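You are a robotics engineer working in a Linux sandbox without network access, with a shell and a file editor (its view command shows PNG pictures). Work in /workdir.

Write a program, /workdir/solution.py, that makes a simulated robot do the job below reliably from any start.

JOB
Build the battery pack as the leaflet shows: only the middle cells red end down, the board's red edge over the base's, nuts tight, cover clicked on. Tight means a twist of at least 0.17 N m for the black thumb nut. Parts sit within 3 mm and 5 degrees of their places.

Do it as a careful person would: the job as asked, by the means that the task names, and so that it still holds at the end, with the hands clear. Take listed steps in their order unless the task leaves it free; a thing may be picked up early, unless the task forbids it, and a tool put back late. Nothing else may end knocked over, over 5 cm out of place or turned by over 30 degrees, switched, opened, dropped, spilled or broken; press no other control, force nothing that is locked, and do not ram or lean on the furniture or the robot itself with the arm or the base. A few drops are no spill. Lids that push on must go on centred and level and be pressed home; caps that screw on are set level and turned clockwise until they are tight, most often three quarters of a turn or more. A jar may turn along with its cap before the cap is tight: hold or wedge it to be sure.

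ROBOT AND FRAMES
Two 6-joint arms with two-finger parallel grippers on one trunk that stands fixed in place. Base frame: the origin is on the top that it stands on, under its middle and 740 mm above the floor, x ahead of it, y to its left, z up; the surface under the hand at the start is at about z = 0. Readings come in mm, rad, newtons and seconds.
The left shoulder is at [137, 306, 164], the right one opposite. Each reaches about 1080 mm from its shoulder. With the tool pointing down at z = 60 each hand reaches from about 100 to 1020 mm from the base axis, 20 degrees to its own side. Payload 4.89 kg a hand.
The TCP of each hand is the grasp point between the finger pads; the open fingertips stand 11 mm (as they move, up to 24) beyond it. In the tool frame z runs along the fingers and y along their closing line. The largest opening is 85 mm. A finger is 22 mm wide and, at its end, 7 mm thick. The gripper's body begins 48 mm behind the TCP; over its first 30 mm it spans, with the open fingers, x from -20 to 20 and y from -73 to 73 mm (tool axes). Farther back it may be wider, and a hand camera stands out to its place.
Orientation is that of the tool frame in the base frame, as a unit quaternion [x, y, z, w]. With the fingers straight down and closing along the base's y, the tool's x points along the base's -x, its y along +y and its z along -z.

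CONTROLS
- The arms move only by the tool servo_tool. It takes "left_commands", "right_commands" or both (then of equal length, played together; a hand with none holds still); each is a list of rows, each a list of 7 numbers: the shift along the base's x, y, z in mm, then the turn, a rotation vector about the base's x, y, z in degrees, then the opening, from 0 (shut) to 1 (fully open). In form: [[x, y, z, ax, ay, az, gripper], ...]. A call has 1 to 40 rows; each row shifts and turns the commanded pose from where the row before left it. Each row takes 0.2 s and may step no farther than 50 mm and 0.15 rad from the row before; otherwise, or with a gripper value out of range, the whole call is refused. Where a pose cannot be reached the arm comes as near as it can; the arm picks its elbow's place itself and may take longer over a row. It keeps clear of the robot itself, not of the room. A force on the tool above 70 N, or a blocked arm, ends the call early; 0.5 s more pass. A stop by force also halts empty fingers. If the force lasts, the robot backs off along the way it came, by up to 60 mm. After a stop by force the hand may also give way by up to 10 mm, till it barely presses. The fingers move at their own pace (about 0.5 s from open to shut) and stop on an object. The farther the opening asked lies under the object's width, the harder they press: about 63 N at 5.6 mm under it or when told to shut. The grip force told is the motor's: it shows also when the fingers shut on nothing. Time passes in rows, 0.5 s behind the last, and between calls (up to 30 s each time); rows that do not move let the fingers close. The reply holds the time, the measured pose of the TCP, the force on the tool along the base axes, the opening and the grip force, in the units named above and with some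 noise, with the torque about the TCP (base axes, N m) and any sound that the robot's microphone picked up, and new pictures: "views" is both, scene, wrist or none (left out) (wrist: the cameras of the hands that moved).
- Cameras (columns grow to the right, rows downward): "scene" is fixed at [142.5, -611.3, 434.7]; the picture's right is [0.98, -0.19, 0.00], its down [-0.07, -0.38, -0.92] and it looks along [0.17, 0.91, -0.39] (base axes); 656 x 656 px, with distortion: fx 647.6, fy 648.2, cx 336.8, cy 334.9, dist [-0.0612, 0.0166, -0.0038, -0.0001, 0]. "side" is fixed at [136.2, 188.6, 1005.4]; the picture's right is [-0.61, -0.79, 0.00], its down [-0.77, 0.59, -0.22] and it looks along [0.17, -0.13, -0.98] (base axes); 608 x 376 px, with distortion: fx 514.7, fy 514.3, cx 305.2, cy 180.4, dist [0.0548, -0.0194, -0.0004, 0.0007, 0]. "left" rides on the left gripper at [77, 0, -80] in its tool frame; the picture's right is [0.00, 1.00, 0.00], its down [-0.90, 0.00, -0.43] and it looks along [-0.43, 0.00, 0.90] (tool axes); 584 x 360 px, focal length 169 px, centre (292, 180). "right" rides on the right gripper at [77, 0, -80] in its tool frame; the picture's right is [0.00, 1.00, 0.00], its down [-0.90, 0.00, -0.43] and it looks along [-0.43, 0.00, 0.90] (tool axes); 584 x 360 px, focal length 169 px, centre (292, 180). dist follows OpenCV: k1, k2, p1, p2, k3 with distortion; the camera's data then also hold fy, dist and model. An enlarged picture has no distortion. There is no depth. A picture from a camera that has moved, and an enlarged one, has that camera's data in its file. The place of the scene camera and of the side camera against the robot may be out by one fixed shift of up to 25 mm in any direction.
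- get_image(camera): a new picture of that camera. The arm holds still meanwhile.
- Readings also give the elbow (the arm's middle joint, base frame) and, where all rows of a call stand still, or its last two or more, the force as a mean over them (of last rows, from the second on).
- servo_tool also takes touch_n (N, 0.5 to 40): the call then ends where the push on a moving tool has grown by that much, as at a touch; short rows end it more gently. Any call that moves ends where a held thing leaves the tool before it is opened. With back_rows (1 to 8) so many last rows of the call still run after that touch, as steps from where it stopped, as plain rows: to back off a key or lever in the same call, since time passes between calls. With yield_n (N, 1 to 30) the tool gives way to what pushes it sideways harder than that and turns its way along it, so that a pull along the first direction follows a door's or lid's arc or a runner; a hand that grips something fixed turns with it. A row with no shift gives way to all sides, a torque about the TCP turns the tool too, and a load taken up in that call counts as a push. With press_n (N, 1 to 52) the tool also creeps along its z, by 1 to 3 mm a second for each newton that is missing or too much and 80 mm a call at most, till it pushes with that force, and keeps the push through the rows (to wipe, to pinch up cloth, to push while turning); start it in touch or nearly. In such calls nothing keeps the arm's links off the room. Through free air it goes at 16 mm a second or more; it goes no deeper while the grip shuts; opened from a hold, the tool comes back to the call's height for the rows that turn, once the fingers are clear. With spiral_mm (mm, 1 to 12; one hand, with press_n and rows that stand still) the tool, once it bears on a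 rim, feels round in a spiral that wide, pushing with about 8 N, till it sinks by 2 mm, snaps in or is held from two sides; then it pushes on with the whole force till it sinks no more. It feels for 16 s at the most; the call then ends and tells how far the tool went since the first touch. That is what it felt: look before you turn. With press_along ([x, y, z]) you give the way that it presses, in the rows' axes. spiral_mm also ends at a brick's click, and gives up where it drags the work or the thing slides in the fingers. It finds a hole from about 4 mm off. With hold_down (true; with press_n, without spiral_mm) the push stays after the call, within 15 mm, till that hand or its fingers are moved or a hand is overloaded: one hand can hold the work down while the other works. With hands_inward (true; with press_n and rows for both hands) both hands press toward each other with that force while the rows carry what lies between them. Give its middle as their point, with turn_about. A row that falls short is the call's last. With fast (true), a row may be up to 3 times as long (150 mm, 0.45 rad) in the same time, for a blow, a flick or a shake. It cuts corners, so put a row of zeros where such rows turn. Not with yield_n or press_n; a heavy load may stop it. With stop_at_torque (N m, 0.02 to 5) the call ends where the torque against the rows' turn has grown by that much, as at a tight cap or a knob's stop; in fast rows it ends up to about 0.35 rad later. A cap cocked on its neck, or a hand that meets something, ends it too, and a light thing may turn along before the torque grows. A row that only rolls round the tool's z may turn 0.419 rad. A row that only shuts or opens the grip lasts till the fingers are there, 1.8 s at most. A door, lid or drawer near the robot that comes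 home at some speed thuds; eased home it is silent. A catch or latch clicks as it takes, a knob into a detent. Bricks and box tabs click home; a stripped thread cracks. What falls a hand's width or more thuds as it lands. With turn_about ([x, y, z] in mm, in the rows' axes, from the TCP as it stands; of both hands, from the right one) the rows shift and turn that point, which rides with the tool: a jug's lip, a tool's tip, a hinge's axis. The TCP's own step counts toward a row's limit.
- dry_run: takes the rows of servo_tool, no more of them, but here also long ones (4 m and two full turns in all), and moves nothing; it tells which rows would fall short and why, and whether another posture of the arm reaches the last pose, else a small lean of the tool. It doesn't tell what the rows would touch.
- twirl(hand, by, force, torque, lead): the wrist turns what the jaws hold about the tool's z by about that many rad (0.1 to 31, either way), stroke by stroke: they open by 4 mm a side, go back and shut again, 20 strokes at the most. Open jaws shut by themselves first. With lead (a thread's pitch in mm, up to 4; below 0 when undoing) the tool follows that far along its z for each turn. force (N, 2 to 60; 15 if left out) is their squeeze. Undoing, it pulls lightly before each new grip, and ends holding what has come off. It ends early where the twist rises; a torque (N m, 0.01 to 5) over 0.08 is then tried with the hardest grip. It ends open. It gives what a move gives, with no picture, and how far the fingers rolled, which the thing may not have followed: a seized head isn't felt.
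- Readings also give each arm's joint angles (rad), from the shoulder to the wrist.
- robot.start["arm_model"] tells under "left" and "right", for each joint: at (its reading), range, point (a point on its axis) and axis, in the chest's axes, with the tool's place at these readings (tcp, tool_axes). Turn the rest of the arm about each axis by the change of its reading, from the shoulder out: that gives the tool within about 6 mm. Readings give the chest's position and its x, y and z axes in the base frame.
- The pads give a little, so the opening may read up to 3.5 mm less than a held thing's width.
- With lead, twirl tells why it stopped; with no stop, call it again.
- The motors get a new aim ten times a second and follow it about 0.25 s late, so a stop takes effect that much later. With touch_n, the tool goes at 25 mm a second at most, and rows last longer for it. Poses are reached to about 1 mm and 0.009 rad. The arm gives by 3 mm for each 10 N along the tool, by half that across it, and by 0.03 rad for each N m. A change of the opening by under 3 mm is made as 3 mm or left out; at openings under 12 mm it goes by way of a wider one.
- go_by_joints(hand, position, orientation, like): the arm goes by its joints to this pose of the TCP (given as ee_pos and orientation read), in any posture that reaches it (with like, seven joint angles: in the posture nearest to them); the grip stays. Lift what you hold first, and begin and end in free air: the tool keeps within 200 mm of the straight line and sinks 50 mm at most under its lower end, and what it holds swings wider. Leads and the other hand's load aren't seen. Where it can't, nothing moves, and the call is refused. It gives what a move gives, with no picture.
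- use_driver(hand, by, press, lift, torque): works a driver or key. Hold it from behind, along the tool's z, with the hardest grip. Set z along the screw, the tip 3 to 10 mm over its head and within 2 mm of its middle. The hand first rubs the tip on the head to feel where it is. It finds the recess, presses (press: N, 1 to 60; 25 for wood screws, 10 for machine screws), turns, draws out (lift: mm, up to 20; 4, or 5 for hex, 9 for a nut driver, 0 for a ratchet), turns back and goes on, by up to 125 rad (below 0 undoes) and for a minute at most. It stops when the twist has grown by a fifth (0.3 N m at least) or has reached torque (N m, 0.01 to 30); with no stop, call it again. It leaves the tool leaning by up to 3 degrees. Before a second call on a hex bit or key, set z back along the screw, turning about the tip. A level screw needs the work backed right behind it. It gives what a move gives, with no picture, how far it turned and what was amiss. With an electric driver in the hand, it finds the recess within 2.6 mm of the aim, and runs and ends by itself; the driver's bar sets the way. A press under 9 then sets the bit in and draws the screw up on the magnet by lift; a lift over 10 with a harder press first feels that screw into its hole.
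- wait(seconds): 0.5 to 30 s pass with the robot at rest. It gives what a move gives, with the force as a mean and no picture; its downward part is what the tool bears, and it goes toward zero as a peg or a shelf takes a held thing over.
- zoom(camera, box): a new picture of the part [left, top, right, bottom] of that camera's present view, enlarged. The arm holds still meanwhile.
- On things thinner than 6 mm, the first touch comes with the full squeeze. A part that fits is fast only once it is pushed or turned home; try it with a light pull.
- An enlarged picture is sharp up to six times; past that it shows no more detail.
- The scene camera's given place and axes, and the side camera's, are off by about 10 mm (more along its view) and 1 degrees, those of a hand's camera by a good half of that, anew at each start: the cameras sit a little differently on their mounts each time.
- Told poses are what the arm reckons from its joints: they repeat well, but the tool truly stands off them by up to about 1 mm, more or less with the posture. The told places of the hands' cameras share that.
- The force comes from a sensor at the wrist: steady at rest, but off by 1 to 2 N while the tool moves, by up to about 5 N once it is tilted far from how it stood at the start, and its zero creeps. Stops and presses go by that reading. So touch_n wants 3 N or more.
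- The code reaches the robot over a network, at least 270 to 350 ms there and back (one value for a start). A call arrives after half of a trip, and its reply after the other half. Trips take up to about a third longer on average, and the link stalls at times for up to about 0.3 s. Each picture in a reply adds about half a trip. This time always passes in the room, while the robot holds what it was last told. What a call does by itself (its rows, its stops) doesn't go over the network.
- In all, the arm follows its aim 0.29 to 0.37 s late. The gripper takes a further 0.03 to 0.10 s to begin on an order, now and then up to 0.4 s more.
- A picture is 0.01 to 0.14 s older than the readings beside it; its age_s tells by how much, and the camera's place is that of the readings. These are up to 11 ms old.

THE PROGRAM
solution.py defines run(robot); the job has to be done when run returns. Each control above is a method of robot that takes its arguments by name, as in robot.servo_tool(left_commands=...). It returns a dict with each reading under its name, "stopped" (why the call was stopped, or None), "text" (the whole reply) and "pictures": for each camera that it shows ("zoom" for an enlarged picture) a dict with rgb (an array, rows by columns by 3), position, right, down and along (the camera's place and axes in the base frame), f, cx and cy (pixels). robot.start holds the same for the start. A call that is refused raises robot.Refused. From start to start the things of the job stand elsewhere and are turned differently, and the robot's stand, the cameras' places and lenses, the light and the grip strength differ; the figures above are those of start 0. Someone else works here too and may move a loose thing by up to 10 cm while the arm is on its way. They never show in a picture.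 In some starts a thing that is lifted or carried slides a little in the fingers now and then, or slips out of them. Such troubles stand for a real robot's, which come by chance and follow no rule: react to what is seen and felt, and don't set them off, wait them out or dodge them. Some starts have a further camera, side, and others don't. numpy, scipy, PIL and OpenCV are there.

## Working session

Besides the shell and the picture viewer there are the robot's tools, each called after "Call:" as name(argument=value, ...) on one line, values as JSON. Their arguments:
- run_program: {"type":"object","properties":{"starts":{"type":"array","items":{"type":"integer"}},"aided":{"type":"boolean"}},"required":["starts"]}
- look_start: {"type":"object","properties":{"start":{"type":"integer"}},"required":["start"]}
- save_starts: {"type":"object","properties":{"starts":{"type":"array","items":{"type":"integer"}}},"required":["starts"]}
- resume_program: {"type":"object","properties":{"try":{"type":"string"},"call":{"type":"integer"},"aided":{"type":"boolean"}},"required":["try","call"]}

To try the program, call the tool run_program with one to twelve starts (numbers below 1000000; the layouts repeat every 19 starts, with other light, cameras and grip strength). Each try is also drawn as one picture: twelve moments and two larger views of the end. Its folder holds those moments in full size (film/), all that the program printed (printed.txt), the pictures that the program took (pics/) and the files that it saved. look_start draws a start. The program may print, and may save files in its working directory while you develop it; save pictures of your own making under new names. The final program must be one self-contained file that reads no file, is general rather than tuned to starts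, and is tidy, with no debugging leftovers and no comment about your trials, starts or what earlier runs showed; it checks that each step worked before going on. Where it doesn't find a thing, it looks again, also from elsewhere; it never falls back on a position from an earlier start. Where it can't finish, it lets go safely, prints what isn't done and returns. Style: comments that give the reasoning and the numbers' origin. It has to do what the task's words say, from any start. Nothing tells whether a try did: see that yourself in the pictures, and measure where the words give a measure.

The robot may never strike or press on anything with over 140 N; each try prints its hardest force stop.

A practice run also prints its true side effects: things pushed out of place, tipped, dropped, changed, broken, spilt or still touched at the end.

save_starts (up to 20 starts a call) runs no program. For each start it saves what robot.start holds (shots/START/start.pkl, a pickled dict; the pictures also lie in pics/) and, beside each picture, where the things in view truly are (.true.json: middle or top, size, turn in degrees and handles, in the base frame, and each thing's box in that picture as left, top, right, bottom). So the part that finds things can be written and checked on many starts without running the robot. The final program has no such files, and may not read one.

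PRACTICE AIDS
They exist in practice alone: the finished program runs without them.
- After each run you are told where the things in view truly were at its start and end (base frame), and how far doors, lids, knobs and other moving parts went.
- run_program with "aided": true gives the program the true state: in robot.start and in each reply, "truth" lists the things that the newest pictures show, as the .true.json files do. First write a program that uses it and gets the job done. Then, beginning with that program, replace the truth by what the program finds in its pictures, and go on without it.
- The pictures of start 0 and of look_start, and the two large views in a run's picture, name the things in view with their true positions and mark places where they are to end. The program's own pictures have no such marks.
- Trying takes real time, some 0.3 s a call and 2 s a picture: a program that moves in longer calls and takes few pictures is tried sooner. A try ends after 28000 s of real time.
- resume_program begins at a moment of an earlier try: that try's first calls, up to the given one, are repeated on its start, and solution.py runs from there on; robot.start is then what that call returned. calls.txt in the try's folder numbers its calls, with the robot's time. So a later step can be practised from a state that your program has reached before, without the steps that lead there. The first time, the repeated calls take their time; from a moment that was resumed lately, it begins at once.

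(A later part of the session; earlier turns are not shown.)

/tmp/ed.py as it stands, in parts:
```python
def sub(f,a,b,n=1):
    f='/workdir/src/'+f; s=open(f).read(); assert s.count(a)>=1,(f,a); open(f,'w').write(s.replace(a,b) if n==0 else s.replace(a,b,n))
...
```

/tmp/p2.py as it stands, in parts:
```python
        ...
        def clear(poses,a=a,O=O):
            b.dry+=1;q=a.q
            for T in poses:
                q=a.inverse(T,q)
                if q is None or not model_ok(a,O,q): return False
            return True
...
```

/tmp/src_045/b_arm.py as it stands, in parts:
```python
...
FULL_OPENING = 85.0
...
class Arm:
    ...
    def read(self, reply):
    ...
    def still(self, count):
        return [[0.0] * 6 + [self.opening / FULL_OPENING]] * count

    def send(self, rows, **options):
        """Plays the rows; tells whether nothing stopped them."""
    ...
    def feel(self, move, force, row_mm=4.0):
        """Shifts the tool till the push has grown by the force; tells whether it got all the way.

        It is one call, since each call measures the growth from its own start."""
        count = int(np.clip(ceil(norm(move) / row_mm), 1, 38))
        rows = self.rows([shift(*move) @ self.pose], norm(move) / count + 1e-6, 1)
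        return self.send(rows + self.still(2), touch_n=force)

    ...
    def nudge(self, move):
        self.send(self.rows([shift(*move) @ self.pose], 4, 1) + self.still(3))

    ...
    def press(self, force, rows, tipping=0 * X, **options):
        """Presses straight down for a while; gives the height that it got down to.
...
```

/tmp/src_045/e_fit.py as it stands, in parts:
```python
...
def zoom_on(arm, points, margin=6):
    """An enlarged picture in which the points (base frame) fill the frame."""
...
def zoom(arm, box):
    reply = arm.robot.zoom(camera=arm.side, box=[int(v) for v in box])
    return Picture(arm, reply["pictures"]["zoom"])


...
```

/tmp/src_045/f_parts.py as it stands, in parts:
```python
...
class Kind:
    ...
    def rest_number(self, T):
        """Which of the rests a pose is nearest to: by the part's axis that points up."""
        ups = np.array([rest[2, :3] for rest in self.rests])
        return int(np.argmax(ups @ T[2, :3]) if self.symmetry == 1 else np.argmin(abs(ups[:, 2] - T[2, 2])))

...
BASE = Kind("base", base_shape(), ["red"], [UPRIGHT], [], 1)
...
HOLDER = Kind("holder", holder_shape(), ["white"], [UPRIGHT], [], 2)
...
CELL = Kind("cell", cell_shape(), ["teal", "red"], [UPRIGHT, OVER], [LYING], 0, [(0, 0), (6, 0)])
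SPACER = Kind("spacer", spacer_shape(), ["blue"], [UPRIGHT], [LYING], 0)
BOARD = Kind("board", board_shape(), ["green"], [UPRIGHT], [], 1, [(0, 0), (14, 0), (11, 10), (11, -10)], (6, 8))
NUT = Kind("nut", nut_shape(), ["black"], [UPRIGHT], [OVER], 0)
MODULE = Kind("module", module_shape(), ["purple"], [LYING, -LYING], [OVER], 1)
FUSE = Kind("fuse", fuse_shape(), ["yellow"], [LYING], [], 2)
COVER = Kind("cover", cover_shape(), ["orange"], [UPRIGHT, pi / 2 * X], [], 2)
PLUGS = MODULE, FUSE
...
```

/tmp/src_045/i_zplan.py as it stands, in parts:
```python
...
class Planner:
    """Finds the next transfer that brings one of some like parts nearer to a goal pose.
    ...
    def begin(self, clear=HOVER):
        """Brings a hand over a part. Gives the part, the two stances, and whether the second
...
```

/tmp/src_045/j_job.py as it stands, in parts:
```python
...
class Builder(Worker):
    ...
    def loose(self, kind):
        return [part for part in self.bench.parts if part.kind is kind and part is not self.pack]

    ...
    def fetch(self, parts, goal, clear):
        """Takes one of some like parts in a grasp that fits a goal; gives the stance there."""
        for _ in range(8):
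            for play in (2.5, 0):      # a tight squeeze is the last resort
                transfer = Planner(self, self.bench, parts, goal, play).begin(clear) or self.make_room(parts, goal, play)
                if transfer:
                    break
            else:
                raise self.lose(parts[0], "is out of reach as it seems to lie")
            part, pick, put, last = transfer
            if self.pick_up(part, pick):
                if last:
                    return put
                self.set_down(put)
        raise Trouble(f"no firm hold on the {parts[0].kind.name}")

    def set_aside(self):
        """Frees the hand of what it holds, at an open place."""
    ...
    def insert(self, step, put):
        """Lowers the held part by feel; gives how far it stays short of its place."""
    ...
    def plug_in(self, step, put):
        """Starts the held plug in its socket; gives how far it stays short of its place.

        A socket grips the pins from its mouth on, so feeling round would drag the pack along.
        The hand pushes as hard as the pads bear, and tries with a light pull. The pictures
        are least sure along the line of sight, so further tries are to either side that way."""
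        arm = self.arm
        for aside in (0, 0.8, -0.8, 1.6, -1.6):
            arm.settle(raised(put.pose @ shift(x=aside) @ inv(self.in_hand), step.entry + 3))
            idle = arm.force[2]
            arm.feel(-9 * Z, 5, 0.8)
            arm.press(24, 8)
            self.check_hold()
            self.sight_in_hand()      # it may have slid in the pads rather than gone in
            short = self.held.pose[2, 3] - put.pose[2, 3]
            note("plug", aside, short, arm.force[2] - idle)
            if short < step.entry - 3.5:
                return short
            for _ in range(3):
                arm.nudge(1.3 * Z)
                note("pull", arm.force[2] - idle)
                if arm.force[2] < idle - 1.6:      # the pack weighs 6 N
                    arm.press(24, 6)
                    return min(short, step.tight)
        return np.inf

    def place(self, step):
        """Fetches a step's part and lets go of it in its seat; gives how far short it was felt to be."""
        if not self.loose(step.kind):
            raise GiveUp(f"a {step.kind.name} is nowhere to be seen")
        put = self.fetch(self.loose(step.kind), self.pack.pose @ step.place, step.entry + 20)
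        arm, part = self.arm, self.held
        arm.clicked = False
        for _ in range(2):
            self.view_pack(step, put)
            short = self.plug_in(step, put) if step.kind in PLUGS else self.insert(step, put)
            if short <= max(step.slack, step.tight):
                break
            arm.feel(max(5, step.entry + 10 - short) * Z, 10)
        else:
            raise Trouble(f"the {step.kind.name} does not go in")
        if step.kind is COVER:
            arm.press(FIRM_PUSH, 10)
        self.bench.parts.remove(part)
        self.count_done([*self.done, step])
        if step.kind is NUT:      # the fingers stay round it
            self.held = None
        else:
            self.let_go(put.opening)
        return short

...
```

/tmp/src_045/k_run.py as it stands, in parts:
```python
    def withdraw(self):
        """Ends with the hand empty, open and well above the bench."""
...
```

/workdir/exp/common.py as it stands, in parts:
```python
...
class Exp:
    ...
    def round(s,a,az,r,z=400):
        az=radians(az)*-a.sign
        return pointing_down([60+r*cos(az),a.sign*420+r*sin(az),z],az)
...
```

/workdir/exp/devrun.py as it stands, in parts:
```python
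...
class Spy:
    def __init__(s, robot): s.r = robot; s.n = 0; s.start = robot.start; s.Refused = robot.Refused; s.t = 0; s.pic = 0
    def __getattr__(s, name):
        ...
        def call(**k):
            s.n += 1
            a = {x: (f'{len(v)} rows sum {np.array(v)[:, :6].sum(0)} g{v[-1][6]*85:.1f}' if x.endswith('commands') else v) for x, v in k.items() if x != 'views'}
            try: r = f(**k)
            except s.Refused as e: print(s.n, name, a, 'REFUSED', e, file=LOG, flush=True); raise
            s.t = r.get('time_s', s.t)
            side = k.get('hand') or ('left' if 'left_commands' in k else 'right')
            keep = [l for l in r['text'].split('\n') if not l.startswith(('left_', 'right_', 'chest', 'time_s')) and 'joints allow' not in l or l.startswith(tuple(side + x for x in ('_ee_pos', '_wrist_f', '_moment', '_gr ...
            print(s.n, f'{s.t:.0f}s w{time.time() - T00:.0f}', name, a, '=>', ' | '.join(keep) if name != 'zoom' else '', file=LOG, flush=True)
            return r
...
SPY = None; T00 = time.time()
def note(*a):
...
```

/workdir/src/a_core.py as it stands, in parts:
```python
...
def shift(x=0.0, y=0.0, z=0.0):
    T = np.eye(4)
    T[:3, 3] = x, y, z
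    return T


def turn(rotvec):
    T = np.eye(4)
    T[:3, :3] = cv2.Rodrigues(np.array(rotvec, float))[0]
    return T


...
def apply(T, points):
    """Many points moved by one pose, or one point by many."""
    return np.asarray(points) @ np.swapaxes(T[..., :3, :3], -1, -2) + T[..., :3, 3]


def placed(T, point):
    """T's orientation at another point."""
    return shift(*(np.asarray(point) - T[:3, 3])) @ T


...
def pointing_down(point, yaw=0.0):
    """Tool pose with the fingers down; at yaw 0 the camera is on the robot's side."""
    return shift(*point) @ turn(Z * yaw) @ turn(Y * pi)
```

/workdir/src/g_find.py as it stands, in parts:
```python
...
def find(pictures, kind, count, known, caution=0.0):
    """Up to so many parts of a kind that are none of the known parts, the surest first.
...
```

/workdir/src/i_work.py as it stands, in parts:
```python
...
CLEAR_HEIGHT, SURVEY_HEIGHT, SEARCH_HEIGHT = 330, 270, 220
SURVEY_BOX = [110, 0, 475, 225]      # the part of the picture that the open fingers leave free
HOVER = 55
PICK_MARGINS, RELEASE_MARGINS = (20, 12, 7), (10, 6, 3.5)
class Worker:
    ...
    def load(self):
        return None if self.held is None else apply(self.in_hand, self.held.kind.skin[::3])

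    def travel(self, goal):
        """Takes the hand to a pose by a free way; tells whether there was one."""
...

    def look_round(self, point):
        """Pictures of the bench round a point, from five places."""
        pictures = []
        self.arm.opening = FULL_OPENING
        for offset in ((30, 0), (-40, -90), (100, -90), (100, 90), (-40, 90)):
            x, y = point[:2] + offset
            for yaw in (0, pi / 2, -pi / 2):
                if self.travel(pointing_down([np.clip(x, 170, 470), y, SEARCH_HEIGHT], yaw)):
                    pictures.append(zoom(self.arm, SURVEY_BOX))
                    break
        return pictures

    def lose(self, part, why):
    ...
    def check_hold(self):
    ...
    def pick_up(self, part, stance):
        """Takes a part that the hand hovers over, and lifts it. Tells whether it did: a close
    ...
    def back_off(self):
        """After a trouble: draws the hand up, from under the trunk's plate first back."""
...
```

```bash
cd /workdir && for d in runs/04[0-5]_start*; do [ -f $d/notes.txt ] && grep -h -A3 "slipped" $d/notes.txt | head -0; [ -f $d/notes.txt ] && grep -h -E " found " $d/notes.txt | sed -E "s/ w[0-9]+//; s/ 0.00 0.00//; s/  +/ /g; s/^/$(basename $d) /" | cut -c1-150; done; tail -2 /tmp/p2a.txt | cut -c1-300
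```

```text
040_start3 756 1351s found module at [118.1 -29.4 7. ] d [ 6.72 98.23 0.01] r [-0.09 0.02 2.52]
040_start4 476 733s found holder at [130.6 89.6 0. ] d [ 8.48 -1.3 0. ] r [-0. -0. -0.72]
040_start4 781 1290s found module at [ 59.2 -145.5 7. ] d [ -4.15 -56.51 0. ] r [ 0. 0. -165.98]
040_start4 826 1351s found module at [ 98.9 -288.2 7. ] d [ 40.3 -140.54 0. ] r [-160.95 80.6 -0. ]
040_start4 859 1398s found module at [ 152.1 -250.8 7. ] d [53.02 36.48 0. ] r [ 142.85 -109.51 0. ]
040_start6 990 1739s found module at [256.8 3.7 7. ] d [ 48.44 -50.7 -0. ] r [ 0. -0. -3.96]
040_start6 1110 1891s found module at [150.5 80.8 7. ] d [-106.3 77.15 0. ] r [ 0. -0. -176.59]
040_start6 1134 1934s found module at [262. -2.1 7. ] d [111.49 -83. 0. ] r [ 1.32 180. -0. ]
040_start6 1258 2100s found module at [250.1 -10.8 7. ] d [-11.9 -8.7 0. ] r [ 0. 0. -4.34]
041_start10 454 749s found holder at [ 72.9 256.6 -0. ] d [-0.52 0.63 -0.07] r [-0.01 0.16 -0.04]
041_start10 521 830s found holder at [ 73. 256.4 -0. ] d [ 0.1 -0.15 0. ] r [ -0. 0. 180.]
041_start10 567 889s found holder at [ 73. 256.5 -0. ] d [0.01 0.02 0. ] r [ 0. 0. -0.14]
041_start10 611 945s found holder at [ 72.9 256.5 0. ] d [-0.07 0.02 0. ] r [-0. 0. 0.04]
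041_start10 655 1001s found holder at [ 72.9 256.5 0. ] d [-0.02 0.02 -0. ] r [-0. -0. 0.09]
041_start10 699 1056s found holder at [ 73.1 256.5 -0. ] d [ 0.16 -0.02 -0. ] r [-0. 0. -0.01]
041_start10 743 1112s found holder at [ 73. 256.6 -0. ] d [-0.09 0.13 0. ] r [ -0. -0. -179.99]
041_start10 787 1168s found holder at [ 73. 256.5 -0. ] d [ 0.01 -0.11 0. ] r [ -0. 0. 179.93]
041_start10 831 1224s found holder at [ 73.1 256.4 0. ] d [ 0.07 -0.06 0. ] r [0. 0. 0.1]
041_start11 1006 1815s found fuse at [435.2 29.3 2.8] d [ 14.77 -72.8 -0.02] r [-0.04 0.06 0.53]
041_start12 381 604s found cell at [220.8 270.7 0. ] d [ 0.27 0.43 -0.27] r [ -0.15 0.2 -10.48]
041_start12 676 1145s found nut at [405.4 12.6 0. ] d [-21.69 -68.99 -0.04] r [ 0.02 -0.08 -14.23]
041_start7 254 329s found base at [181.2 33.7 -0. ] d [ 0.9 1.24 -0.13] r [0.2 0.08 0.05]
041_start7 726 1156s found pack at [184.3 28.9 -0. ] d [-0.7 -0.99 0.15] r [-0.09 0.32 -0.01]
041_start9 277 410s found cell at [294.1 -60.1 71. ] d [-0.99 -0.17 6. ] r [ 0. 0. -99.14]
043_start14 839 1464s found fuse at [ 404.7 -148.2 2.7] d [-79.74 25.41 0.02] r [-0.05 -0.03 -2.9 ]
043_start15 922 1628s found module at [ 271.2 -194.9 7. ] d [-54.64 1.4 0.11] r [ 0.03 0.01 -1.71]
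043_start15 991 1788s found module at [299.4 276.9 7. ] d [-0.02 -0.56 -0.01] r [ -2.41 -179.64 0.02]
043_start16 172 212s found holder at [240.4 323.2 -0. ] d [-16.92 67.56 -0. ] r [-0. 0. 1.64]
043_start16 342 529s found cell at [ 327.7 -165.8 71. ] d [ 1.52 -0.17 6. ] r [ 0. 0. -40.53]
043_start16 1023 1744s found cover at [441.4 353.1 35. ] d [ 15.57 138.36 35. ] r [105.89 -26.41 100.82]
043_start16 1212 2021s found cover at [137.7 -99.7 -0. ] d [-10.22 21.51 0. ] r [-0. -0. 19.19]
043_start17 576 960s found board at [ 464.6 -129.3 7.8] d [-1.82 1.04 -1.76] r [ 4.06 8.97 -0.22]
043_start17 775 1323s found nut at [366. 76.3 -0. ] d [-0.35 -0.02 -0.02] r [ 0.09 -0. 25.32]
043_start17 803 1363s found nut at [366.2 76.5 0. ] d [ 0.1 -0.03 -0.02] r [ -0.02 -0.08 -20.26]
043_start17 831 1403s found nut at [365.8 76.4 0. ] d [-0.29 0.15 -0. ] r [ -0.04 -0.04 -25.58]
043_start17 859 1443s found nut at [365.9 76.5 0. ] d [-0.2 0.34 -0. ] r [ 0.03 -0.04 -38.3 ]
043_start17 887 1484s found nut at [366. 76.5 0. ] d [-0.28 0.17 0. ] r [ 0.02 -0.08 -24.68]
043_start17 916 1526s found nut at [365.8 76.5 -0. ] d [-0.18 -0.05 -0. ] r [ -0.04 -0.02 -43.95]
043_start17 944 1566s found nut at [366.1 76.3 0. ] d [-0.03 -0.04 0.04] r [ 0.04 -0.09 -8.22]
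044_start21 174 216s found holder at [373.8 274.2 -0. ] d [ 52.77 -19.08 -0.05] r [ 0.29 -0.09 -0.39]
044_start22 1009 1791s found cover at [393.7 249. 35. ] d [-17.44 6.16 35. ] r [-29.8 -84.92 0.06]
044_start24 229 274s found holder at [286.6 453.2 -0. ] d [54.37 39.24 0.21] r [0.16 0. 1.28]
044_start25 240 272s found holder at [306.2 188.9 0. ] d [-33.89 17.02 0.17] r [ 0.14 -0.15 1.8 ]
044_start25 402 550s found cell at [270.3 -58. 71. ] d [0.53 0.11 6. ] r [ 0. -0. -106.84]
044_start25 668 988s found board at [ 471.2 -135.6 0.5] d [-0.78 0.14 0.25] r [-0.23 -0.23 -0.85]
045_start23 910 1530s found module at [ 63.4 -89.3 7. ] d [0.19 0.51 0. ] r [0. 0. 0.28]
045_start23 1044 1705s found module at [-21.5 -84.6 7. ] d [-84.67 5.35 0.01] r [-0. -0.01 2.47]
045_start26 466 777s found spacer at [ 185.5 -111.3 0. ] d [62.67 -5.49 0.01] r [ -0.19 -0.03 108.44]
045_start26 958 1702s found module at [191.8 288.3 14. ] d [42.83 60.95 7. ] r [ 18.83 -117.08 -116.94]
045_start26 1156 2097s found cover at [359.4 208.7 35. ] d [44.35 0.73 35. ] r [-0.17 90.13 9.34]
045_start26 1191 2158s found cover at [359.4 208.7 35. ] d [1.04 0.22 0.56] r [-0.03 -0.03 0.02]
045_start27 563 975s found nut at [432.1 -46.3 -0. ] d [ 56.18 -20.21 -0.01] r [ -0.06 -0.08 164.9 ]
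045_start27 728 1295s found nut at [433.1 -45.4 -0. ] d [ 7.84 0.15 -0. ] r [ 0. 0. 81.04]
045_start27 952 1736s found module at [154.4 -75.6 7. ] d [-80.53 -2.2 0. ] r [ -0. -0. -32.01]
045_start27 970 1761s found module at [154.6 -75.9 7. ] d [ 0.2 -0.24 0. ] r [0. 0. 0.34]
045_start27 988 1786s found module at [154.5 -75.9 7. ] d [-0.12 0. 0. ] r [-0. -0. -0.24]
045_start27 1006 1812s found module at [154.6 -75.9 7. ] d [0.12 0.01 0. ] r [-0. -0. 0.57]
045_start27 1024 1837s found module at [154.5 -75.7 7. ] d [-0.11 0.11 0. ] r [ 0. 0. -0.8]
045_start27 1042 1862s found module at [154.6 -75.8 7. ] d [ 0.14 -0.06 0. ] r [-0. 0. 0.45]
045_start27 1060 1887s found module at [154.5 -75.8 7. ] d [-0.12 0.06 -0. ] r [ 0. -0. -0.6]
045_start27 1078 1912s found module at [154.7 -75.7 7. ] d [0.16 0.04 0. ] r [-0. 0. 0.16]
045_start27 1096 1937s found module at [154.6 -75.9 7. ] d [-0.1 -0.2 0. ] r [0. 0. 0.61]
045_start30 564 910s found nut at [423.2 251. 0. ] d [ 77.99 -28.26 -0.06] r [ -0.15 -0.09 103.52]
045_start31 468 739s found spacer at [101.3 -29. 0. ] d [-39.43 -57.72 0. ] r [ 0. -0.02 130.73]
6 73s RELAY-bas0(p11.5)@263,64 [5s] ho ce[10s] ce[9s] ce ce ce RELAY-cel45(p11.5)@150,-170 cex12 sp sp ho bo nu nu RELAY-fus90(p3.1)@276,260 fu35x12 RELAY-cov0(p11.5)@310,250 RELAY-mod90(p6.7)@144,234 >l mo55x18[15s] co
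7 82s RELAY-bas0(p8.5)@180,34 [5s] ho ce[11s] ce[9s] ce ce ce ce sp sp ho bo(p3.9) nu nu fu35 RELAY-mod108(p9.8)@160,237 >l mo45x12 RELAY-cov75(p11.5)@290,140 cox23[26s]
```

```bash
cd /workdir && export OMP_NUM_THREADS=1; ps aux | grep -c "python -"; L="8 9" timeout 500 python - < /tmp/p2.py | cut -c1-300; grep -E "board" runs/045_start29/notes.txt | cut -c1-160 | head; ls runs/045_start29/film | head -20
```

```text
1
8 50s [3s] ho ce[10s] ce[8s] ce ce ce ce sp sp RELAY-hol25(p11.5)@150,190 hox12 bo nu nu fu55 RELAY-mod90(p2.6)@144,186 mo45x12 co
9 50s [2s] ho ce[9s] ce ce ce ce ce sp sp(p1.0) ho bo nu RELAY-nut20(p11.5)@310,270 nux12 fu55 RELAY-mod90(p11.2)@336,196 mo55(p2.9)x14 co
109 127s w218 stock [('cover', [412.0, 271.0, 66.0]), ('board', [423.0, -167.0, 7.0]), ('holder', [73.0, 257.0, 9.0]), ('holder', [216.0, 230.0, 9.0]), ('cell',
516 810s w1008 chosen board right 0 0 42 11.40 [0. 0. 0.] 32 5.00
518 814s w1012 sight board 0.87 0.79 at [ 423.3 -167.     0.6] d [ 0.55 -0.06  0.27] r [-0.12  0.11  0.13]
521 820s w1019 sight board 0.78 0.86 at [ 423.1 -166.8    0.5] d [-0.17  0.17 -0.12] r [ 0.15 -0.12 -0.13]
524 826s w1026 gripped board 22.10 0.00 at [-0.1 -0.1 28.5] d [-0.09 -0.05  0.35] r [ 0.1  -0.48 -0.02]
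00_0s.png
01_43s.png
02_80s.png
03_122s.png
04_207s.png
05_290s.png
06_369s.png
07_505s.png
08_697s.png
09_862s.png
10_1014s.png
11_1147s.png
```

```bash
cd /workdir && for d in runs/04[0-5]_start*; do [ -f $d/log.txt ] && grep -h -iE "left the|leaves|slipped|no longer" $d/log.txt | sed -E "s/ [0-9]+s w[0-9]+ servo_tool//; s/ \| head pan.*//; s/(right|left)_(commands|ee_pos|wrist_force|moment|grip_width)'?: //g; s/  +/ /g; s/; the commanded pose is now the measured one//; s/\(the readings are from after the stop\)//; s/'//g; s/^/$(basename $d) /" | cut -c1-230; done
```

```text
040_start4 459 {6 rows sum [-0.52 0.58 50.79 0.25 0.22 0.12] g49.0} => [122.4, 90.4, 78.1] | [-0.2, 0.1, -0.6] | [-0.03, -0.04, -0.01] | 49.3 | stopped in row 6 (left hand): the held thing left the tool
040_start4 764 {6 rows sum [-0.27 0.41 51.39 -0.27 -0.11 -0.08] g17.0} => [63.2, -93.7, 83.3] | [0.8, -0.1, 1.2] | [-0.08, 0.08, -0.01] | 17.3 | stopped in row 5 (left hand): the held thing left the tool
040_start4 809 {37 rows sum [ 228.08 230.31 165.6 32.79 -123.51 118.44] g17.0} => [61.3, -162.3, 193.0] | [0.3, 0.1, 0.9] | [-0.08, 0.0, -0.05] | 17.3 | heard: thud | stopped in row 5 (left hand): the held thing left the tool
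040_start4 842 {30 rows sum [ 169.97 388.52 172.02 -59.14 -100.79 -67.89] g17.0} => [117.3, -278.6, 166.8] | [0.0, 1.1, -3.5] | [-0.33, 0.35, 0.08] | 18.0 | stopped in row 4 (left hand): the held thing left the tool
041_start9 260 {6 rows sum [-0.88 0.18 50.79 0.18 0.08 0.02] g9.0} => [295.5, -60.2, 135.2] | [0.4, 0.3, -0.7] | [-0.01, 0.05, 0.0] | 9.7 | stopped in row 6 (right hand): the held thing left the tool
043_start16 325 {6 rows sum [-0.39 0.28 50.54 -0.04 -0.24 0.58] g9.0} => [326.2, -165.8, 134.4] | [-0.2, -0.1, -0.4] | [0.02, 0.0, -0.02] | 9.7 | stopped in row 5 (right hand): the held thing left the tool
043_start16 1006 {15 rows sum [-203.75 -328.63 71.9 -0.2 -0.22 -15.89] g5.0} => [425.6, 213.4, 265.3] | [-0.1, 0.0, -1.2] | [-0.01, 0.01, -0.01] | 6.0 | heard: thud | stopped in row 4 (right hand): the held thing left the tool
043_start16 1088 {6 rows sum [-0.1 0.56 52. 0.24 -0.01 0.39] g5.0} => [148.2, -121.3, 193.7] | [0.2, -0.5, -1.7] | [0.07, 0.06, -0.03] | 3.9 | stopped in row 6 (right hand): the held thing left the tool
044_start22 992 {6 rows sum [ 0.25 -0.1 51.4 -0.26 0.05 0.2 ] g5.0} => [411.2, 242.7, 191.8] | [-0.9, 0.0, -0.8] | [0.02, -0.11, 0.0] | 6.1 | stopped in row 5 (right hand): the held thing left the tool
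044_start25 385 {6 rows sum [-0.27 -0.13 50.95 -0.21 -0.05 -0.27] g9.0} => [270.4, -58.5, 135.1] | [-0.6, -0.5, -0.4] | [0.07, -0.1, -0.02] | 9.6 | stopped in row 6 (right hand): the held thing left the tool
044_start25 651 {6 rows sum [-0.08 0.51 51.36 0.28 -0.22 0.12] g13.0} => [471.9, -136.2, 84.0] | [-0.4, -0.1, -1.0] | [0.03, -0.08, -0.03] | 13.2 | stopped in row 6 (right hand): the held thing left the tool
045_start26 941 {30 rows sum [-16.5 437.74 0.01 -0.01 -0.23 2.17] g17.0} => [149.6, 225.4, 103.9] | [0.1, 0.2, -0.3] | [-0.04, -0.04, 0.01] | 17.1 | heard: thud | stopped in row 28 (right hand): the held thing left the tool
045_start26 1139 {13 rows sum [ -40.65 -112.11 72.22 0.62 -0.13 -54.1 ] g5.0} => [315.8, 208.3, 264.9] | [1.4, 0.0, -1.7] | [0.0, 0.19, -0.05] | 5.6 | stopped in row 4 (right hand): the held thing left the tool
045_start27 711 {40 rows sum [-261.29 45.69 61.57 0.45 0.76 270.85] g16.0} => [425.4, -45.6, 149.6] | [-0.9, -0.3, -1.1] | [0.03, -0.13, 0.0] | 16.0 | stopped in row 4 (right hand): the held thing left the tool
045_start27 935 {24 rows sum [ 29. 250.7 -20.01 0.11 0.03 5.51] g17.0} => [241.7, -70.5, 101.6] | [-1.1, -0.4, -0.5] | [0.07, -0.16, 0.02] | 17.6 | stopped in row 5 (right hand): the held thing left the tool
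045_start29 528 {15 rows sum [-188.86 337.1 52.58 -0.14 0.29 6.48] g13.0} => [253.3, 136.5, 136.0] | [0.4, -0.2, 0.6] | [0.05, 0.02, 0.02] | 13.3 | stopped in row 12 (right hand): the held thing left the tool
```

```bash
cd /workdir && df -h . /tmp | cut -c1-80; sed -n 1,99p src/c_pic.py; sed -n 52,223p src/e_fit.py
```

```text
Filesystem      Size  Used Avail Use% Mounted on
/dev/vda        252G   13G   69G  16% /
/dev/vda        252G   13G   69G  16% /
# ---------------------------------------------------------------------------------------
# Pictures
# ---------------------------------------------------------------------------------------

PICTURE_SIZE = np.array([584, 360])
# The parts' paints: hue and its tolerance in degrees, and the least saturation, on a plane
# of logarithmic colour ratios that shadows hardly change. The bench's wood and mats stay
# under these saturations.
PAINTS = {"red": (6, 16, 0.42), "orange": (29, 12, 0.62), "yellow": (55, 11, 0.52), "green": (140, 19, 0.24),
          "teal": (169, 17, 0.25), "blue": (-137, 27, 0.34), "purple": (-70, 25, 0.27)}
USUAL_WHITE = 0.055 + 0.04j      # where white lies on that plane, in the light they were measured in


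def chroma_of(rgb):
    red, green, blue = np.moveaxis(np.log(rgb + 10), -1, 0)
    return (2 * red - green - blue) / 6 ** 0.5 + 1j * (green - blue) / 2 ** 0.5


def colour_cast(pictures):
    """How far a camera's white is off. The brightest greyish things are paper and white plastic."""
    rgb = np.vstack([picture.smooth[::8, ::8].reshape(-1, 3) for picture in pictures])
    rgb = rgb[(abs(chroma_of(rgb) - USUAL_WHITE) < 0.25) & (rgb.max(axis=1) < 245)]
    light = rgb.sum(axis=1)
    return complex(np.mean(chroma_of(rgb[light >= np.percentile(light, 93)]))) - USUAL_WHITE


def ramp(value, middle, width):
    """Goes from 0 to 1 as the value passes the middle."""
    return np.clip(0.5 + (value - middle) / width, 0, 1)


def told_pose(picture):
    T = frame(picture["right"], picture["down"], picture["along"], picture["position"])
    T[:3, :3] = Rotation.from_matrix(T[:3, :3]).as_matrix()
    return T


class Picture:
    """A picture of a hand camera, with the camera's pose and the tool's at that moment."""

    def __init__(self, arm, data):
        self.arm, self.rgb = arm, np.asarray(data["rgb"])
        self.smooth = cv2.GaussianBlur(self.rgb.astype(np.float32), (0, 0), 0.8)
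        # The told centre counts from the first pixel's corner, arrays from its middle.
        self.f, self.centre = data["f"], np.array([data["cx"], data["cy"]]) - 0.5
        self.told = told_pose(data)
        self.tool = self.told @ inv(arm.told_mount)
        self.likenesses = {}
        self.fingers = [solid.moved(self.tool) for solid in [*finger_solids(arm.width), PALM]]

    @property
    def camera(self):
        return self.told @ self.arm.camera_error

    @cached_property
    def faintest_edge(self):
        """The least slope, in grey levels a pixel, that stands out from this picture's grain."""
        slopes = norm(self.smooth[::4, 2::4] - self.smooth[::4, :-2:4], axis=2) / 2
        return float(np.clip(3 * np.percentile(slopes, 30), 1.0, 2.5))

    @cached_property
    def lines(self):
        """Where the picture has edges: their strength (0 to 1) times the cosine and sine of
        twice their direction. Clutter of all directions then averages to nothing."""
        level = np.log(self.smooth + 25)
        gx, gy = (cv2.Sobel(level, -1, *order, scale=1 / 8) for order in ((1, 0), (0, 1)))
        xx, xy, yy = (gx * gx).sum(axis=2), (gx * gy).sum(axis=2), (gy * gy).sum(axis=2)
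        return cv2.GaussianBlur(np.dstack([xx - yy, 2 * xy]) / (xx + yy + 0.05 ** 2)[..., None], (0, 0), 0.8)

    def likeness(self, colour):
        """For each pixel, from 0 to 1, how well it agrees with a named colour."""
        if colour not in self.likenesses:
            self.likenesses[colour] = np.uint8(255 * self.judge(colour))      # bytes, to save memory
        return self.likenesses[colour] * np.float32(1 / 255)

    def judge(self, colour):
        chroma = chroma_of(self.smooth) - self.arm.cast
        if colour in PAINTS:
            hue, tolerance, saturation = PAINTS[colour]
            off = abs(np.angle(chroma * np.exp(-1j * radians(hue)), deg=True))
            return ramp(abs(chroma), saturation, 0.12) * ramp(-off, -tolerance, 10)
        grey = ramp(-abs(chroma), -0.22, 0.12)
        if colour == "grey":
            return grey
        # Exposure differs, so white and black are judged against the picture's median.
        light = np.log(self.smooth + 10).mean(axis=2)
        light = (light - np.median(light[::4, ::4])) * (1 if colour in ("white", "not dark") else -1)
        return grey * ramp(light, 0.25 if colour in ("white", "black") else -0.35, 0.5)

    def from_plane(self, z, corner, step):
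        """The homography from the cells (row along x, column along y) of a level grid."""
        lens = np.array([[self.f, 0, self.centre[0]], [0, self.f, self.centre[1]], [0, 0, 1]])
        return lens @ inv(self.camera)[:3] @ [[0, step, corner[0]], [step, 0, corner[1]], [0, 0, z], [0, 0, 1]]

    def project(self, points):
        local = apply(inv(self.camera), points)
        return self.f * local[..., :2] / np.maximum(local[..., 2:], 1e-3) + self.centre


    angle, offset = np.unravel_index(support.argmax(), support.shape)
    return shift(*offsets[offset]) @ spun[angle]


def lattice(*axes):
    return np.array(np.meshgrid(*axes, indexing="ij"), float).reshape(len(axes), -1).T


class EdgeMatch:
    """For each edge sample in sight, the nearest good edge that the picture has there."""

    def __init__(self, picture, shape, T, reach_mm, others=()):
        self.picture = picture
        self.local, along = edges_in_sight(picture, shape, T, others)
        pixels = picture.project(apply(T, self.local))
        self.px_per_mm = picture.f / norm(T[:3, 3] - picture.camera[:3, 3])
        self.across = along[:, ::-1] * [1, -1]
        self.found, self.offsets = np.zeros(len(pixels), bool), np.zeros(len(pixels))
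        if len(pixels):
            self.search(pixels, along, max(2.5, reach_mm * self.px_per_mm))
        self.targets = (pixels * self.across).sum(axis=1) + self.offsets

    def search(self, pixels, along, reach):
        steps = np.arange(-ceil(reach) - 2, ceil(reach) + 2.1, 0.5)
        lines = pixels[:, None] + steps[:, None] * self.across[:, None]
        profile = sum(sample(self.picture.smooth, lines + side * along[:, None], cv2.BORDER_REPLICATE)
                      for side in (-1.5, 0, 1.5)) / 3
        slope = norm(profile[:, 2:] - profile[:, :-2], axis=2)
        before, here, after, steps = slope[:, :-2], slope[:, 1:-1], slope[:, 2:], steps[2:-2]
        peaks = (here >= before) & (here > after) & (here > self.picture.faintest_edge)
        merit = peaks * np.sqrt(here) * np.exp(-(steps / reach) ** 2)
        best = (np.arange(len(pixels)), merit.argmax(axis=1))
        bend = np.minimum(before[best] - 2 * here[best] + after[best], -1e-6)
        self.found = peaks[best]
        self.offsets = np.where(self.found, steps[best[1]] + 0.25 * (before[best] - after[best]) / bend, 0)

    def misses(self, T):
        """Misses in pixels at the pose T, the points, and each miss's gradient by its point."""
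        points, camera = apply(T, self.local), self.picture.camera
        miss = (self.picture.project(points) * self.across).sum(axis=1) - self.targets
        seen = apply(inv(camera), points)
        depth = seen[:, 2:]
        gradient = np.c_[self.across, -(self.across * seen[:, :2] / depth).sum(axis=1)] * self.picture.f / depth
        return miss, points, gradient @ camera[:3, :3].T

    def weights(self, miss, reach_mm):
        scale = max(0.5, 0.3 * reach_mm * self.px_per_mm)
        return self.found / (1 + (miss / scale) ** 2) / scale


def by_twist(points, gradient, origin):
    return np.c_[gradient, np.cross(points - origin, gradient)]


def nudged(T, twist):
    """T shifted and turned about its own origin, along the base's axes."""
    return placed(turn(twist[3:]) @ T, T[:3, 3] + twist[:3])


class Prior:
    """What is known of a pose beforehand: how far it may shift and turn along given axes."""

    def __init__(self, T, shifts, degrees, axes=np.eye(4)):
        self.T = T
        self.matrix = np.kron(np.eye(2), axes[:3, :3].T) / np.r_[shifts, np.radians(degrees)][:, None]

    def miss(self, T):
        return self.matrix @ np.r_[T[:3, 3] - self.T[:3, 3], rotvec_of(T @ inv(self.T))]


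def fit(pictures, shape, prior, reaches=(3, 1.5, 0.8, 0.5), others=(), T=None):
    """The pose at which the shape's edges lie on the pictures', and the share that do."""
    T = prior.T if T is None else T
    for reach in reaches:
        matches = [EdgeMatch(picture, shape, T, reach, others) for picture in pictures]
        for _ in range(3):
            rows, misses, hits = [prior.matrix], [prior.miss(T)], []
            for match in matches:
                miss, points, gradient = match.misses(T)
                weights = match.weights(miss, reach)
                rows.append(by_twist(points, gradient, T[:3, 3]) * weights[:, None])
                misses.append(miss * weights)
                hits.extend(match.found & (abs(miss) < max(0.9, 0.25 * match.px_per_mm)))
            if shape.is_round:      # its spin about its axis can't be seen, and must not drift
                rows.append([[0, 0, 0, *(1e4 * T[:3, 2])]])
                misses.append([0])
            rows = np.vstack(rows)
            T = nudged(T, -np.linalg.solve(rows.T @ rows, rows.T @ np.concatenate(misses)))
    return T, np.sum(hits) / max(len(hits), 12)


def shaken_fit(pictures, shape, prior, reaches, shake, count, others=(), T=None):
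    """Where edges run close together a fit can settle on a wrong one, so this one starts
    anew from shaken poses till nearly all edges are met."""
    T, share = fit(pictures, shape, prior, reaches, others, T)
    for twist in np.random.default_rng(0).normal(size=(count, 6)) * shake:
        if share > 0.96:
            break
        other, other_share = fit(pictures, shape, prior, reaches, others, nudged(T, twist))
        if other_share > share:
            T, share = other, other_share
    return T, share


def close_fit(picture, kind, T, shifts, degrees, reach, others=(), axes=np.eye(4)):
    """Fits one close picture, given how far off the pose may be along some axes.

    One picture tells distance only by size, and a rim seen 0.1 mm too wide puts a cell 2 mm
    too near. So the fitted place is weighed against the known one along the line of sight."""
    spread_of = np.r_[np.minimum(shifts, reach), np.radians(np.minimum(degrees, 2))]
    shake = abs(np.kron(np.eye(2), axes[:3, :3])) @ spread_of
    prior = Prior(T, shifts, degrees, axes)
    fitted, share = shaken_fit([picture], kind.shape, prior, (reach, 0.6 * reach, min(0.7, 0.6 * reach), 0.4), shake, 5, others)
    moved = apply(fitted, kind.middle) - apply(T, kind.middle)
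    ray = apply(fitted, kind.middle) - picture.camera[:3, 3]
    doubt = np.outer(ray, ray) * (0.15 / kind.blot_width * 2) ** 2 + 0.05 ** 2 * np.eye(3)
    known = axes[:3, :3] @ np.diag(np.square(shifts)) @ axes[:3, :3].T
    return shift(*-doubt @ np.linalg.solve(known + doubt, moved)) @ fitted, share


def paint_seen(picture, shape, T, others=()):
    """How well the spots that are in sight have their colours (0 to 1)."""
    points, normals = apply(T, shape.spots[:, 0]), shape.spots[:, 1] @ T[:3, :3].T
    seen = (unit(picture.camera[:3, 3] - points) * normals).sum(axis=1) > 0.3
    seen &= in_sight(picture, points + 0.3 * normals, [*(solid.moved(T) for solid in shape.solids), *others])
    # From near, a part may itself set the level against which black and white are judged.
    loosely = {"black": "not light", "white": "not dark"}
    scores = [sample(picture.likeness(loosely.get(colour, colour)), picture.project(points[seen & (shape.colours == colour)])[None])
              for colour in set(shape.colours[seen])]
    return np.hstack(scores).mean() if scores else 0.0


def zoom_on(arm, points, margin=6):
    """An enlarged picture in which the points (base frame) fill the frame."""
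    camera = arm.pose @ arm.told_mount @ arm.camera_error
    local = apply(inv(camera), points)
    pixels = arm.focal * local[:, :2] / np.maximum(local[:, 2:], 1) + PICTURE_SIZE / 2
    low, high = (np.clip(p, 0, PICTURE_SIZE) for p in (pixels.min(axis=0) - margin, pixels.max(axis=0) + margin))
    # Past six times the picture shows no more detail.
    size = np.ceil(PICTURE_SIZE * np.clip(((high - low) / PICTURE_SIZE).max(), 1 / 6, 1))
    corner = np.clip(np.round((low + high - size) / 2), 0, PICTURE_SIZE - size)
    return zoom(arm, [*corner, *(corner + size)])


def zoom(arm, box):
    reply = arm.robot.zoom(camera=arm.side, box=[int(v) for v in box])
    return Picture(arm, reply["pictures"]["zoom"])


def calibrate(arm):
    """Finds how the camera truly sits on the hand, from where it sees the open pads.

    Its told place is off by some 6 mm and 0.6 degrees along each axis, far more than the
    parts' play. Returns the share of the pads' edges that were met."""
    pads, steps = open_pads(), np.arange(-24, 24.1, 1.5)
    arm.camera_error = np.eye(4)
    wide = zoom(arm, [0, 0, *PICTURE_SIZE])
    wide.fingers = []
    offsets = lattice(steps, steps, steps)
    support = np.concatenate([edge_support(wide, pads, wide.tool, some) for some in np.array_split(offsets, 4)])
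    T = shift(*offsets[support.argmax()]) @ wide.tool
    prior = Prior(wide.tool, [6] * 3, [0.6] * 3)
    T, _ = fit([wide], pads, Prior(wide.tool, [6] * 3, [0.05] * 3), (1.5, 1), T=T)
    points = pads.edges[:, 0]
    close = [zoom_on(arm, apply(T, points[s * points[:, 1] > 0])) for s in (-1, 1)]
    for picture in close:
        picture.fingers, picture.told = [], wide.told      # the camera rides with the pads
    T, share = shaken_fit(close, pads, prior, (0.8, 0.5, 0.3, 0.3), [0.6] * 3 + [0.015] * 3, 60, T=T)
    arm.camera_error = inv(wide.told) @ wide.tool @ inv(T) @ wide.told
    return share
```

```bash
cd /workdir && ls shots/0/pics | head; python3 -c "
import json,glob
d=json.load(open(glob.glob('/workdir/shots/0/**/*right*.true.json',recursive=True)[0]));print(json.dumps(d)[:900])"; export OMP_NUM_THREADS=1; cat > /tmp/a.py <<'E'
import pickle,glob
d=pickle.load(open(glob.glob('/workdir/runs/01[12]_start19/data.pkl')[0],'rb'))
print([ (k) for k in d['truth']][:30]); print(list(d['truth'].values())[0])
E
python - < /tmp/a.py; ls exp; grep -n truth exp/*.py | head -5
```

```text
000_left.json
000_left.png
000_left.true.json
000_right.json
000_right.png
000_right.true.json
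000_scene.json
000_scene.png
000_scene.true.json
000_side.json
{"time_s": 0.0, "things": [{"name": "battery pack base", "centre": [252.0, 118.0, 44.0], "size": [138.0, 76.0, 89.0], "yaw": -84.0, "tilt": 0, "foot_top_z": [0.0, 89.0], "box": [334, 0, 421, 37]}, {"name": "cell holder", "centre": [342.0, 246.0, 9.0], "size": [116.0, 58.0, 18.0], "yaw": -176.0, "tilt": 0, "foot_top_z": [0.0, 18.0], "box": [412, 22, 472, 104]}, {"name": "cell holder", "centre": [341.0, 380.0, 9.0], "size": [116.0, 58.0, 18.0], "yaw": 83.0, "tilt": 0, "foot_top_z": [0.0, 18.0], "box": [470, 40, 563, 89]}, {"name": "teal cell", "centre": [178.0, -38.0, 38.0], "size": [18.0, 18.0, 65.0], "yaw": 82.0, "tilt": 0, "foot_top_z": [6.0, 71.0]}, {"name": "teal cell", "centre": [184.0, 3.0, 38.0], "size": [18.0, 18.0, 65.0], "yaw": 152.0, "tilt": 180, "foot_top_z": [6.0, 71.0]}, {"name": "teal cell", "centre": [177.0, -157.0, 32.0], "size": [18.0, 18.0, 65.0], "yaw": -12.0, "tilt": 
[('battery pack base', (252.0, 118.0, 44.0)), ('cell holder', (342.0, 246.0, 9.0)), ('cell holder', (341.0, 380.0, 9.0)), ('teal cell', (178.0, -38.0, 38.0)), ('teal cell', (184.0, 3.0, 38.0)), ('teal cell', (177.0, -157.0, 32.0)), ('teal cell', (266.0, 12.0, 32.0)), ('teal cell', (217.0, -86.0, 38.0)), ('teal cell', (223.0, -45.0, 38.0)), ('blue spacer', (238.0, 287.0, 15.0)), ('blue spacer', (306.0, -117.0, 15.0)), ('green contact board', (452.0, -39.0, 16.0)), ('black thumb nut', (418.0, 160.0, 8.0)), ('black thumb nut', (478.0, 221.0, 8.0)), ('yellow blade fuse', (346.0, -25.0, 3.0)), ('purple balance module', (145.0, 109.0, 7.0))]
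{'name': 'battery pack base', 'centre': [252.0, 118.0, 44.0], 'size': [138.0, 76.0, 89.0], 'yaw': -84.0, 'tilt': 0, 'foot_top_z': [0.0, 89.0]}
calib.py
collect.py
common.py
devrun.py
dry.py
e1.py
multical.py
nut1.py
plug.py
snap.py
t1.py
exp/common.py:4:        s.robot=robot; s.arms={k:Arm(robot,k) for k in ('left','right')}; s.data=[]; s.truth={}
exp/common.py:7:        t=r.get('truth') or []
exp/common.py:8:        for x in (t['things'] if isinstance(t,dict) else t): s.truth[(x['name'],tuple(x['centre']))]=x
exp/common.py:38:        pickle.dump(dict(data=s.data,start=dict(s.robot.start),truth=s.truth),open('data.pkl','wb'))
```

```bash
cd /workdir && export OMP_NUM_THREADS=1 && cat > /tmp/a.py <<'E'
exec(open('/tmp/ed.py').read())
sub('j_job.py','''            arm.press(24, 8)
            self.check_hold()''','''            bottom = arm.press(24, 8)
            self.check_hold()''')
sub('j_job.py','''            for _ in range(3):
                arm.nudge(1.3 * Z)
                note("pull", arm.force[2] - idle)
                if arm.force[2] < idle - 1.6:      # the pack weighs 6 N
                    arm.press(24, 6)
                    return min(short, step.tight)
''','''            for _ in range(8):
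                arm.nudge(1.3 * Z)
                note("pull", arm.force[2] - idle, arm.pose[2, 3] - bottom)
                if arm.force[2] < idle - 1.6:      # the pack weighs 6 N
                    arm.press(24, 6)
                    return min(short, step.tight)
                if arm.pose[2, 3] > bottom + 3:
                    break
''')
sub('j_job.py','''            short = self.plug_in(step, put) if step.kind in PLUGS else self.insert(step, put)
            if short <= max(step.slack, step.tight):
                break
            arm.feel(max(5, step.entry + 10 - short) * Z, 10)
''','''            idle = arm.force[2]
            short = self.plug_in(step, put) if step.kind in PLUGS else self.insert(step, put)
            if short <= max(step.slack, step.tight):
                break
            height = arm.pose[2, 3]
            arm.feel(max(5, step.entry + 10 - short) * Z, 10)
            arm.send(arm.still(3))
            if arm.force[2] < idle - 3:      # it is fast after all, and the pack has come up with it
                arm.feel((height - 2 - arm.pose[2, 3]) * Z, 10, 1.5)
                break
''')
sub('i_work.py','''    def look_round(self, point):
        """Pictures of the bench round a point, from five places."""
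        pictures = []
        self.arm.opening = FULL_OPENING
        for offset in ((30, 0), (-40, -90), (100, -90), (100, 90), (-40, 90)):
            x, y = point[:2] + offset
            for yaw in (0, pi / 2, -pi / 2):
                if self.travel(pointing_down([np.clip(x, 170, 470), y, SEARCH_HEIGHT], yaw)):
                    pictures.append(zoom(self.arm, SURVEY_BOX))
                    break
        return pictures
''','''    def look_round(self, point, radius=None):
        """Pictures from five places: of the bench round a point, or close ones of a ball there."""
        pictures = []
        self.arm.opening = FULL_OPENING
        for offset in CLOSE_ROUND if radius else WIDE_ROUND:
            x, y = point[:2] + offset
            for yaw in (0, pi / 2, -pi / 2):
                if self.travel(pointing_down([np.clip(x, 170, 470), y, SEARCH_HEIGHT], yaw)):
                    pictures.append(zoom_on(self.arm, point + radius * np.r_[np.eye(3), -np.eye(3)]) if radius else zoom(self.arm, SURVEY_BOX))
                    break
        return pictures
''')
sub('i_work.py','''HOVER = 55''','''WIDE_ROUND = (30, 0), (-40, -90), (100, -90), (100, 90), (-40, 90)
CLOSE_ROUND = (-70, 110), (110, 150), (70, 0), (110, -150), (-70, -110)
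HOVER = 55''')
E
python - < /tmp/a.py
sed -i "s/            s.t = r.get('time_s', s.t)/            s.t = r.get('time_s', s.t); s.truths.append(r.get('truth')) if name == 'zoom' and r.get('truth') else 0/; s/s.t = 0; s.pic = 0/s.t = 0; s.truths = []/" exp/devrun.py
cat > exp/drops.py <<'E'
def main():
    rng = np.random.default_rng(int(abs(b.pack.pose[0, 3] * 1000)))
    WORD = dict(module='balance module', fuse='blade fuse', nut='thumb nut', board='contact board', spacer='blue spacer', cell='teal cell', holder='cell holder', cover='cover')
    def things():
        out = {}
        for t in SPY.truths:
            for x in (t['things'] if isinstance(t, dict) else t): out[x['name'], tuple(x['centre'])] = x
        return list(out.values())
    def packed(p): return dict(rgb=p.rgb, f=p.f, centre=p.centre, told=p.told, tool=p.tool, err=p.arm.camera_error, cast=p.arm.cast, width=p.arm.width)
    dead = []
    order = [MODULE, NUT, BOARD, FUSE, SPACER, NUT, CELL, MODULE, HOLDER, CELL, SPACER, BOARD, MODULE, FUSE, CELL, HOLDER, COVER, COVER]
    for number, kind in enumerate(order):
        if time.time() - T00 > 2100: break
        try:
            parts = [p for p in b.loose(kind) if p not in dead]
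            ok = False
            for _ in range(2):
                transfer = parts and Planner(b, b.bench, parts[:3], None, 2).begin()
                if not transfer: break
                part, pick, put, _ = transfer
                ok = b.pick_up(part, pick)
                if ok: break
            if not ok: note('skip', kind.name); continue
            arm = b.arm
            for _ in range(12):
                if rng.random() < 0.6 and kind is not COVER:
                    pts = b.bench.columns.data; pts = pts[(pts[:, 2] > 12) & (pts[:, 0] > 150) & (pts[:, 0] < 440) & (abs(pts[:, 1]) < 330)]
                    if rng.random() < 0.5 or not len(pts):
                        o = [p for p in b.bench.parts if p is not part and p.kind in (BASE, HOLDER, BOARD)]; pts = o[rng.integers(len(o))].skin
                    xy = pts[rng.integers(len(pts)), :2]
                else: xy = rng.uniform([170, -200], [420, 280])
                T = turn(rng.normal(size=3) * [.2, .2, 0]) @ arm.pose
                low = apply(T, b.load())[:, 2].min()
                T = placed(T, [*xy, T[2, 3] - low + rng.uniform(70, 115)])
                if b.travel(T): break
            if b.held is not None:
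                v = rng.normal(size=2) * 5
                b.held = None; part.pose = arm.pose @ b.in_hand
                arm.opening = min(85, arm.width + 25); arm.send([[*map(float, v), 0, 0, 0, 0, arm.opening / 85]] + arm.still(10))
        except Trouble as e:
            note('TROUBLE', e); b.lost.clear()
            if 'slipped' not in str(e):
                b.back_off(); dead.append(part) if not b.held else b.set_aside(); continue
        try:
            SPY.truths.clear(); wide = b.look_round(part.middle); seen = things()
            known = [p for p in b.bench.parts if p is not part]
            c = [x for x in seen if WORD[kind.name] in x['name'] and all(norm(p.middle - x['centre']) > 8 for p in known if p.kind is kind)]
            if not c: note('vanished', kind.name); b.bench.parts.remove(part); continue
            t = min(c, key=lambda x: norm((part.middle - x['centre'])[:2]))
            close = b.look_round(np.array(t['centre']), kind.radius + 10)
            pickle.dump(dict(kind=kind.name, truth=t, seen=seen, was=part.pose, wide=[packed(p) for p in wide], close=[packed(p) for p in close], known=[(p.kind.name, p.pose) for p in known]), open(f'drop{number:02d}.pkl', 'wb'))
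            found = find(wide, kind, 1, known, 0.1); good = bool(found) and norm(found[0].middle - t['centre']) < 6
            note('DROP', number, kind.name, t['centre'], t.get('tilt'), t.get('foot_top_z'), 'went', round(norm((part.middle - t['centre'])[:2])), 'found' if good else 'WRONG' if found else 'missed', found and kind.rest_number(found[0].pose))
            if good: part.pose = found[0].pose
            else: part.pose = shift(*t['centre'] - part.middle) @ part.pose; dead.append(part)
        except Trouble as e: note('TROUBLE', e); b.back_off(); dead.append(part)
    b.withdraw()
main()
E
echo '{"exec":"/workdir/exp/drops.py"}' > cfg.json; python build.py exp/devrun.py
```

```text
(no output)
```

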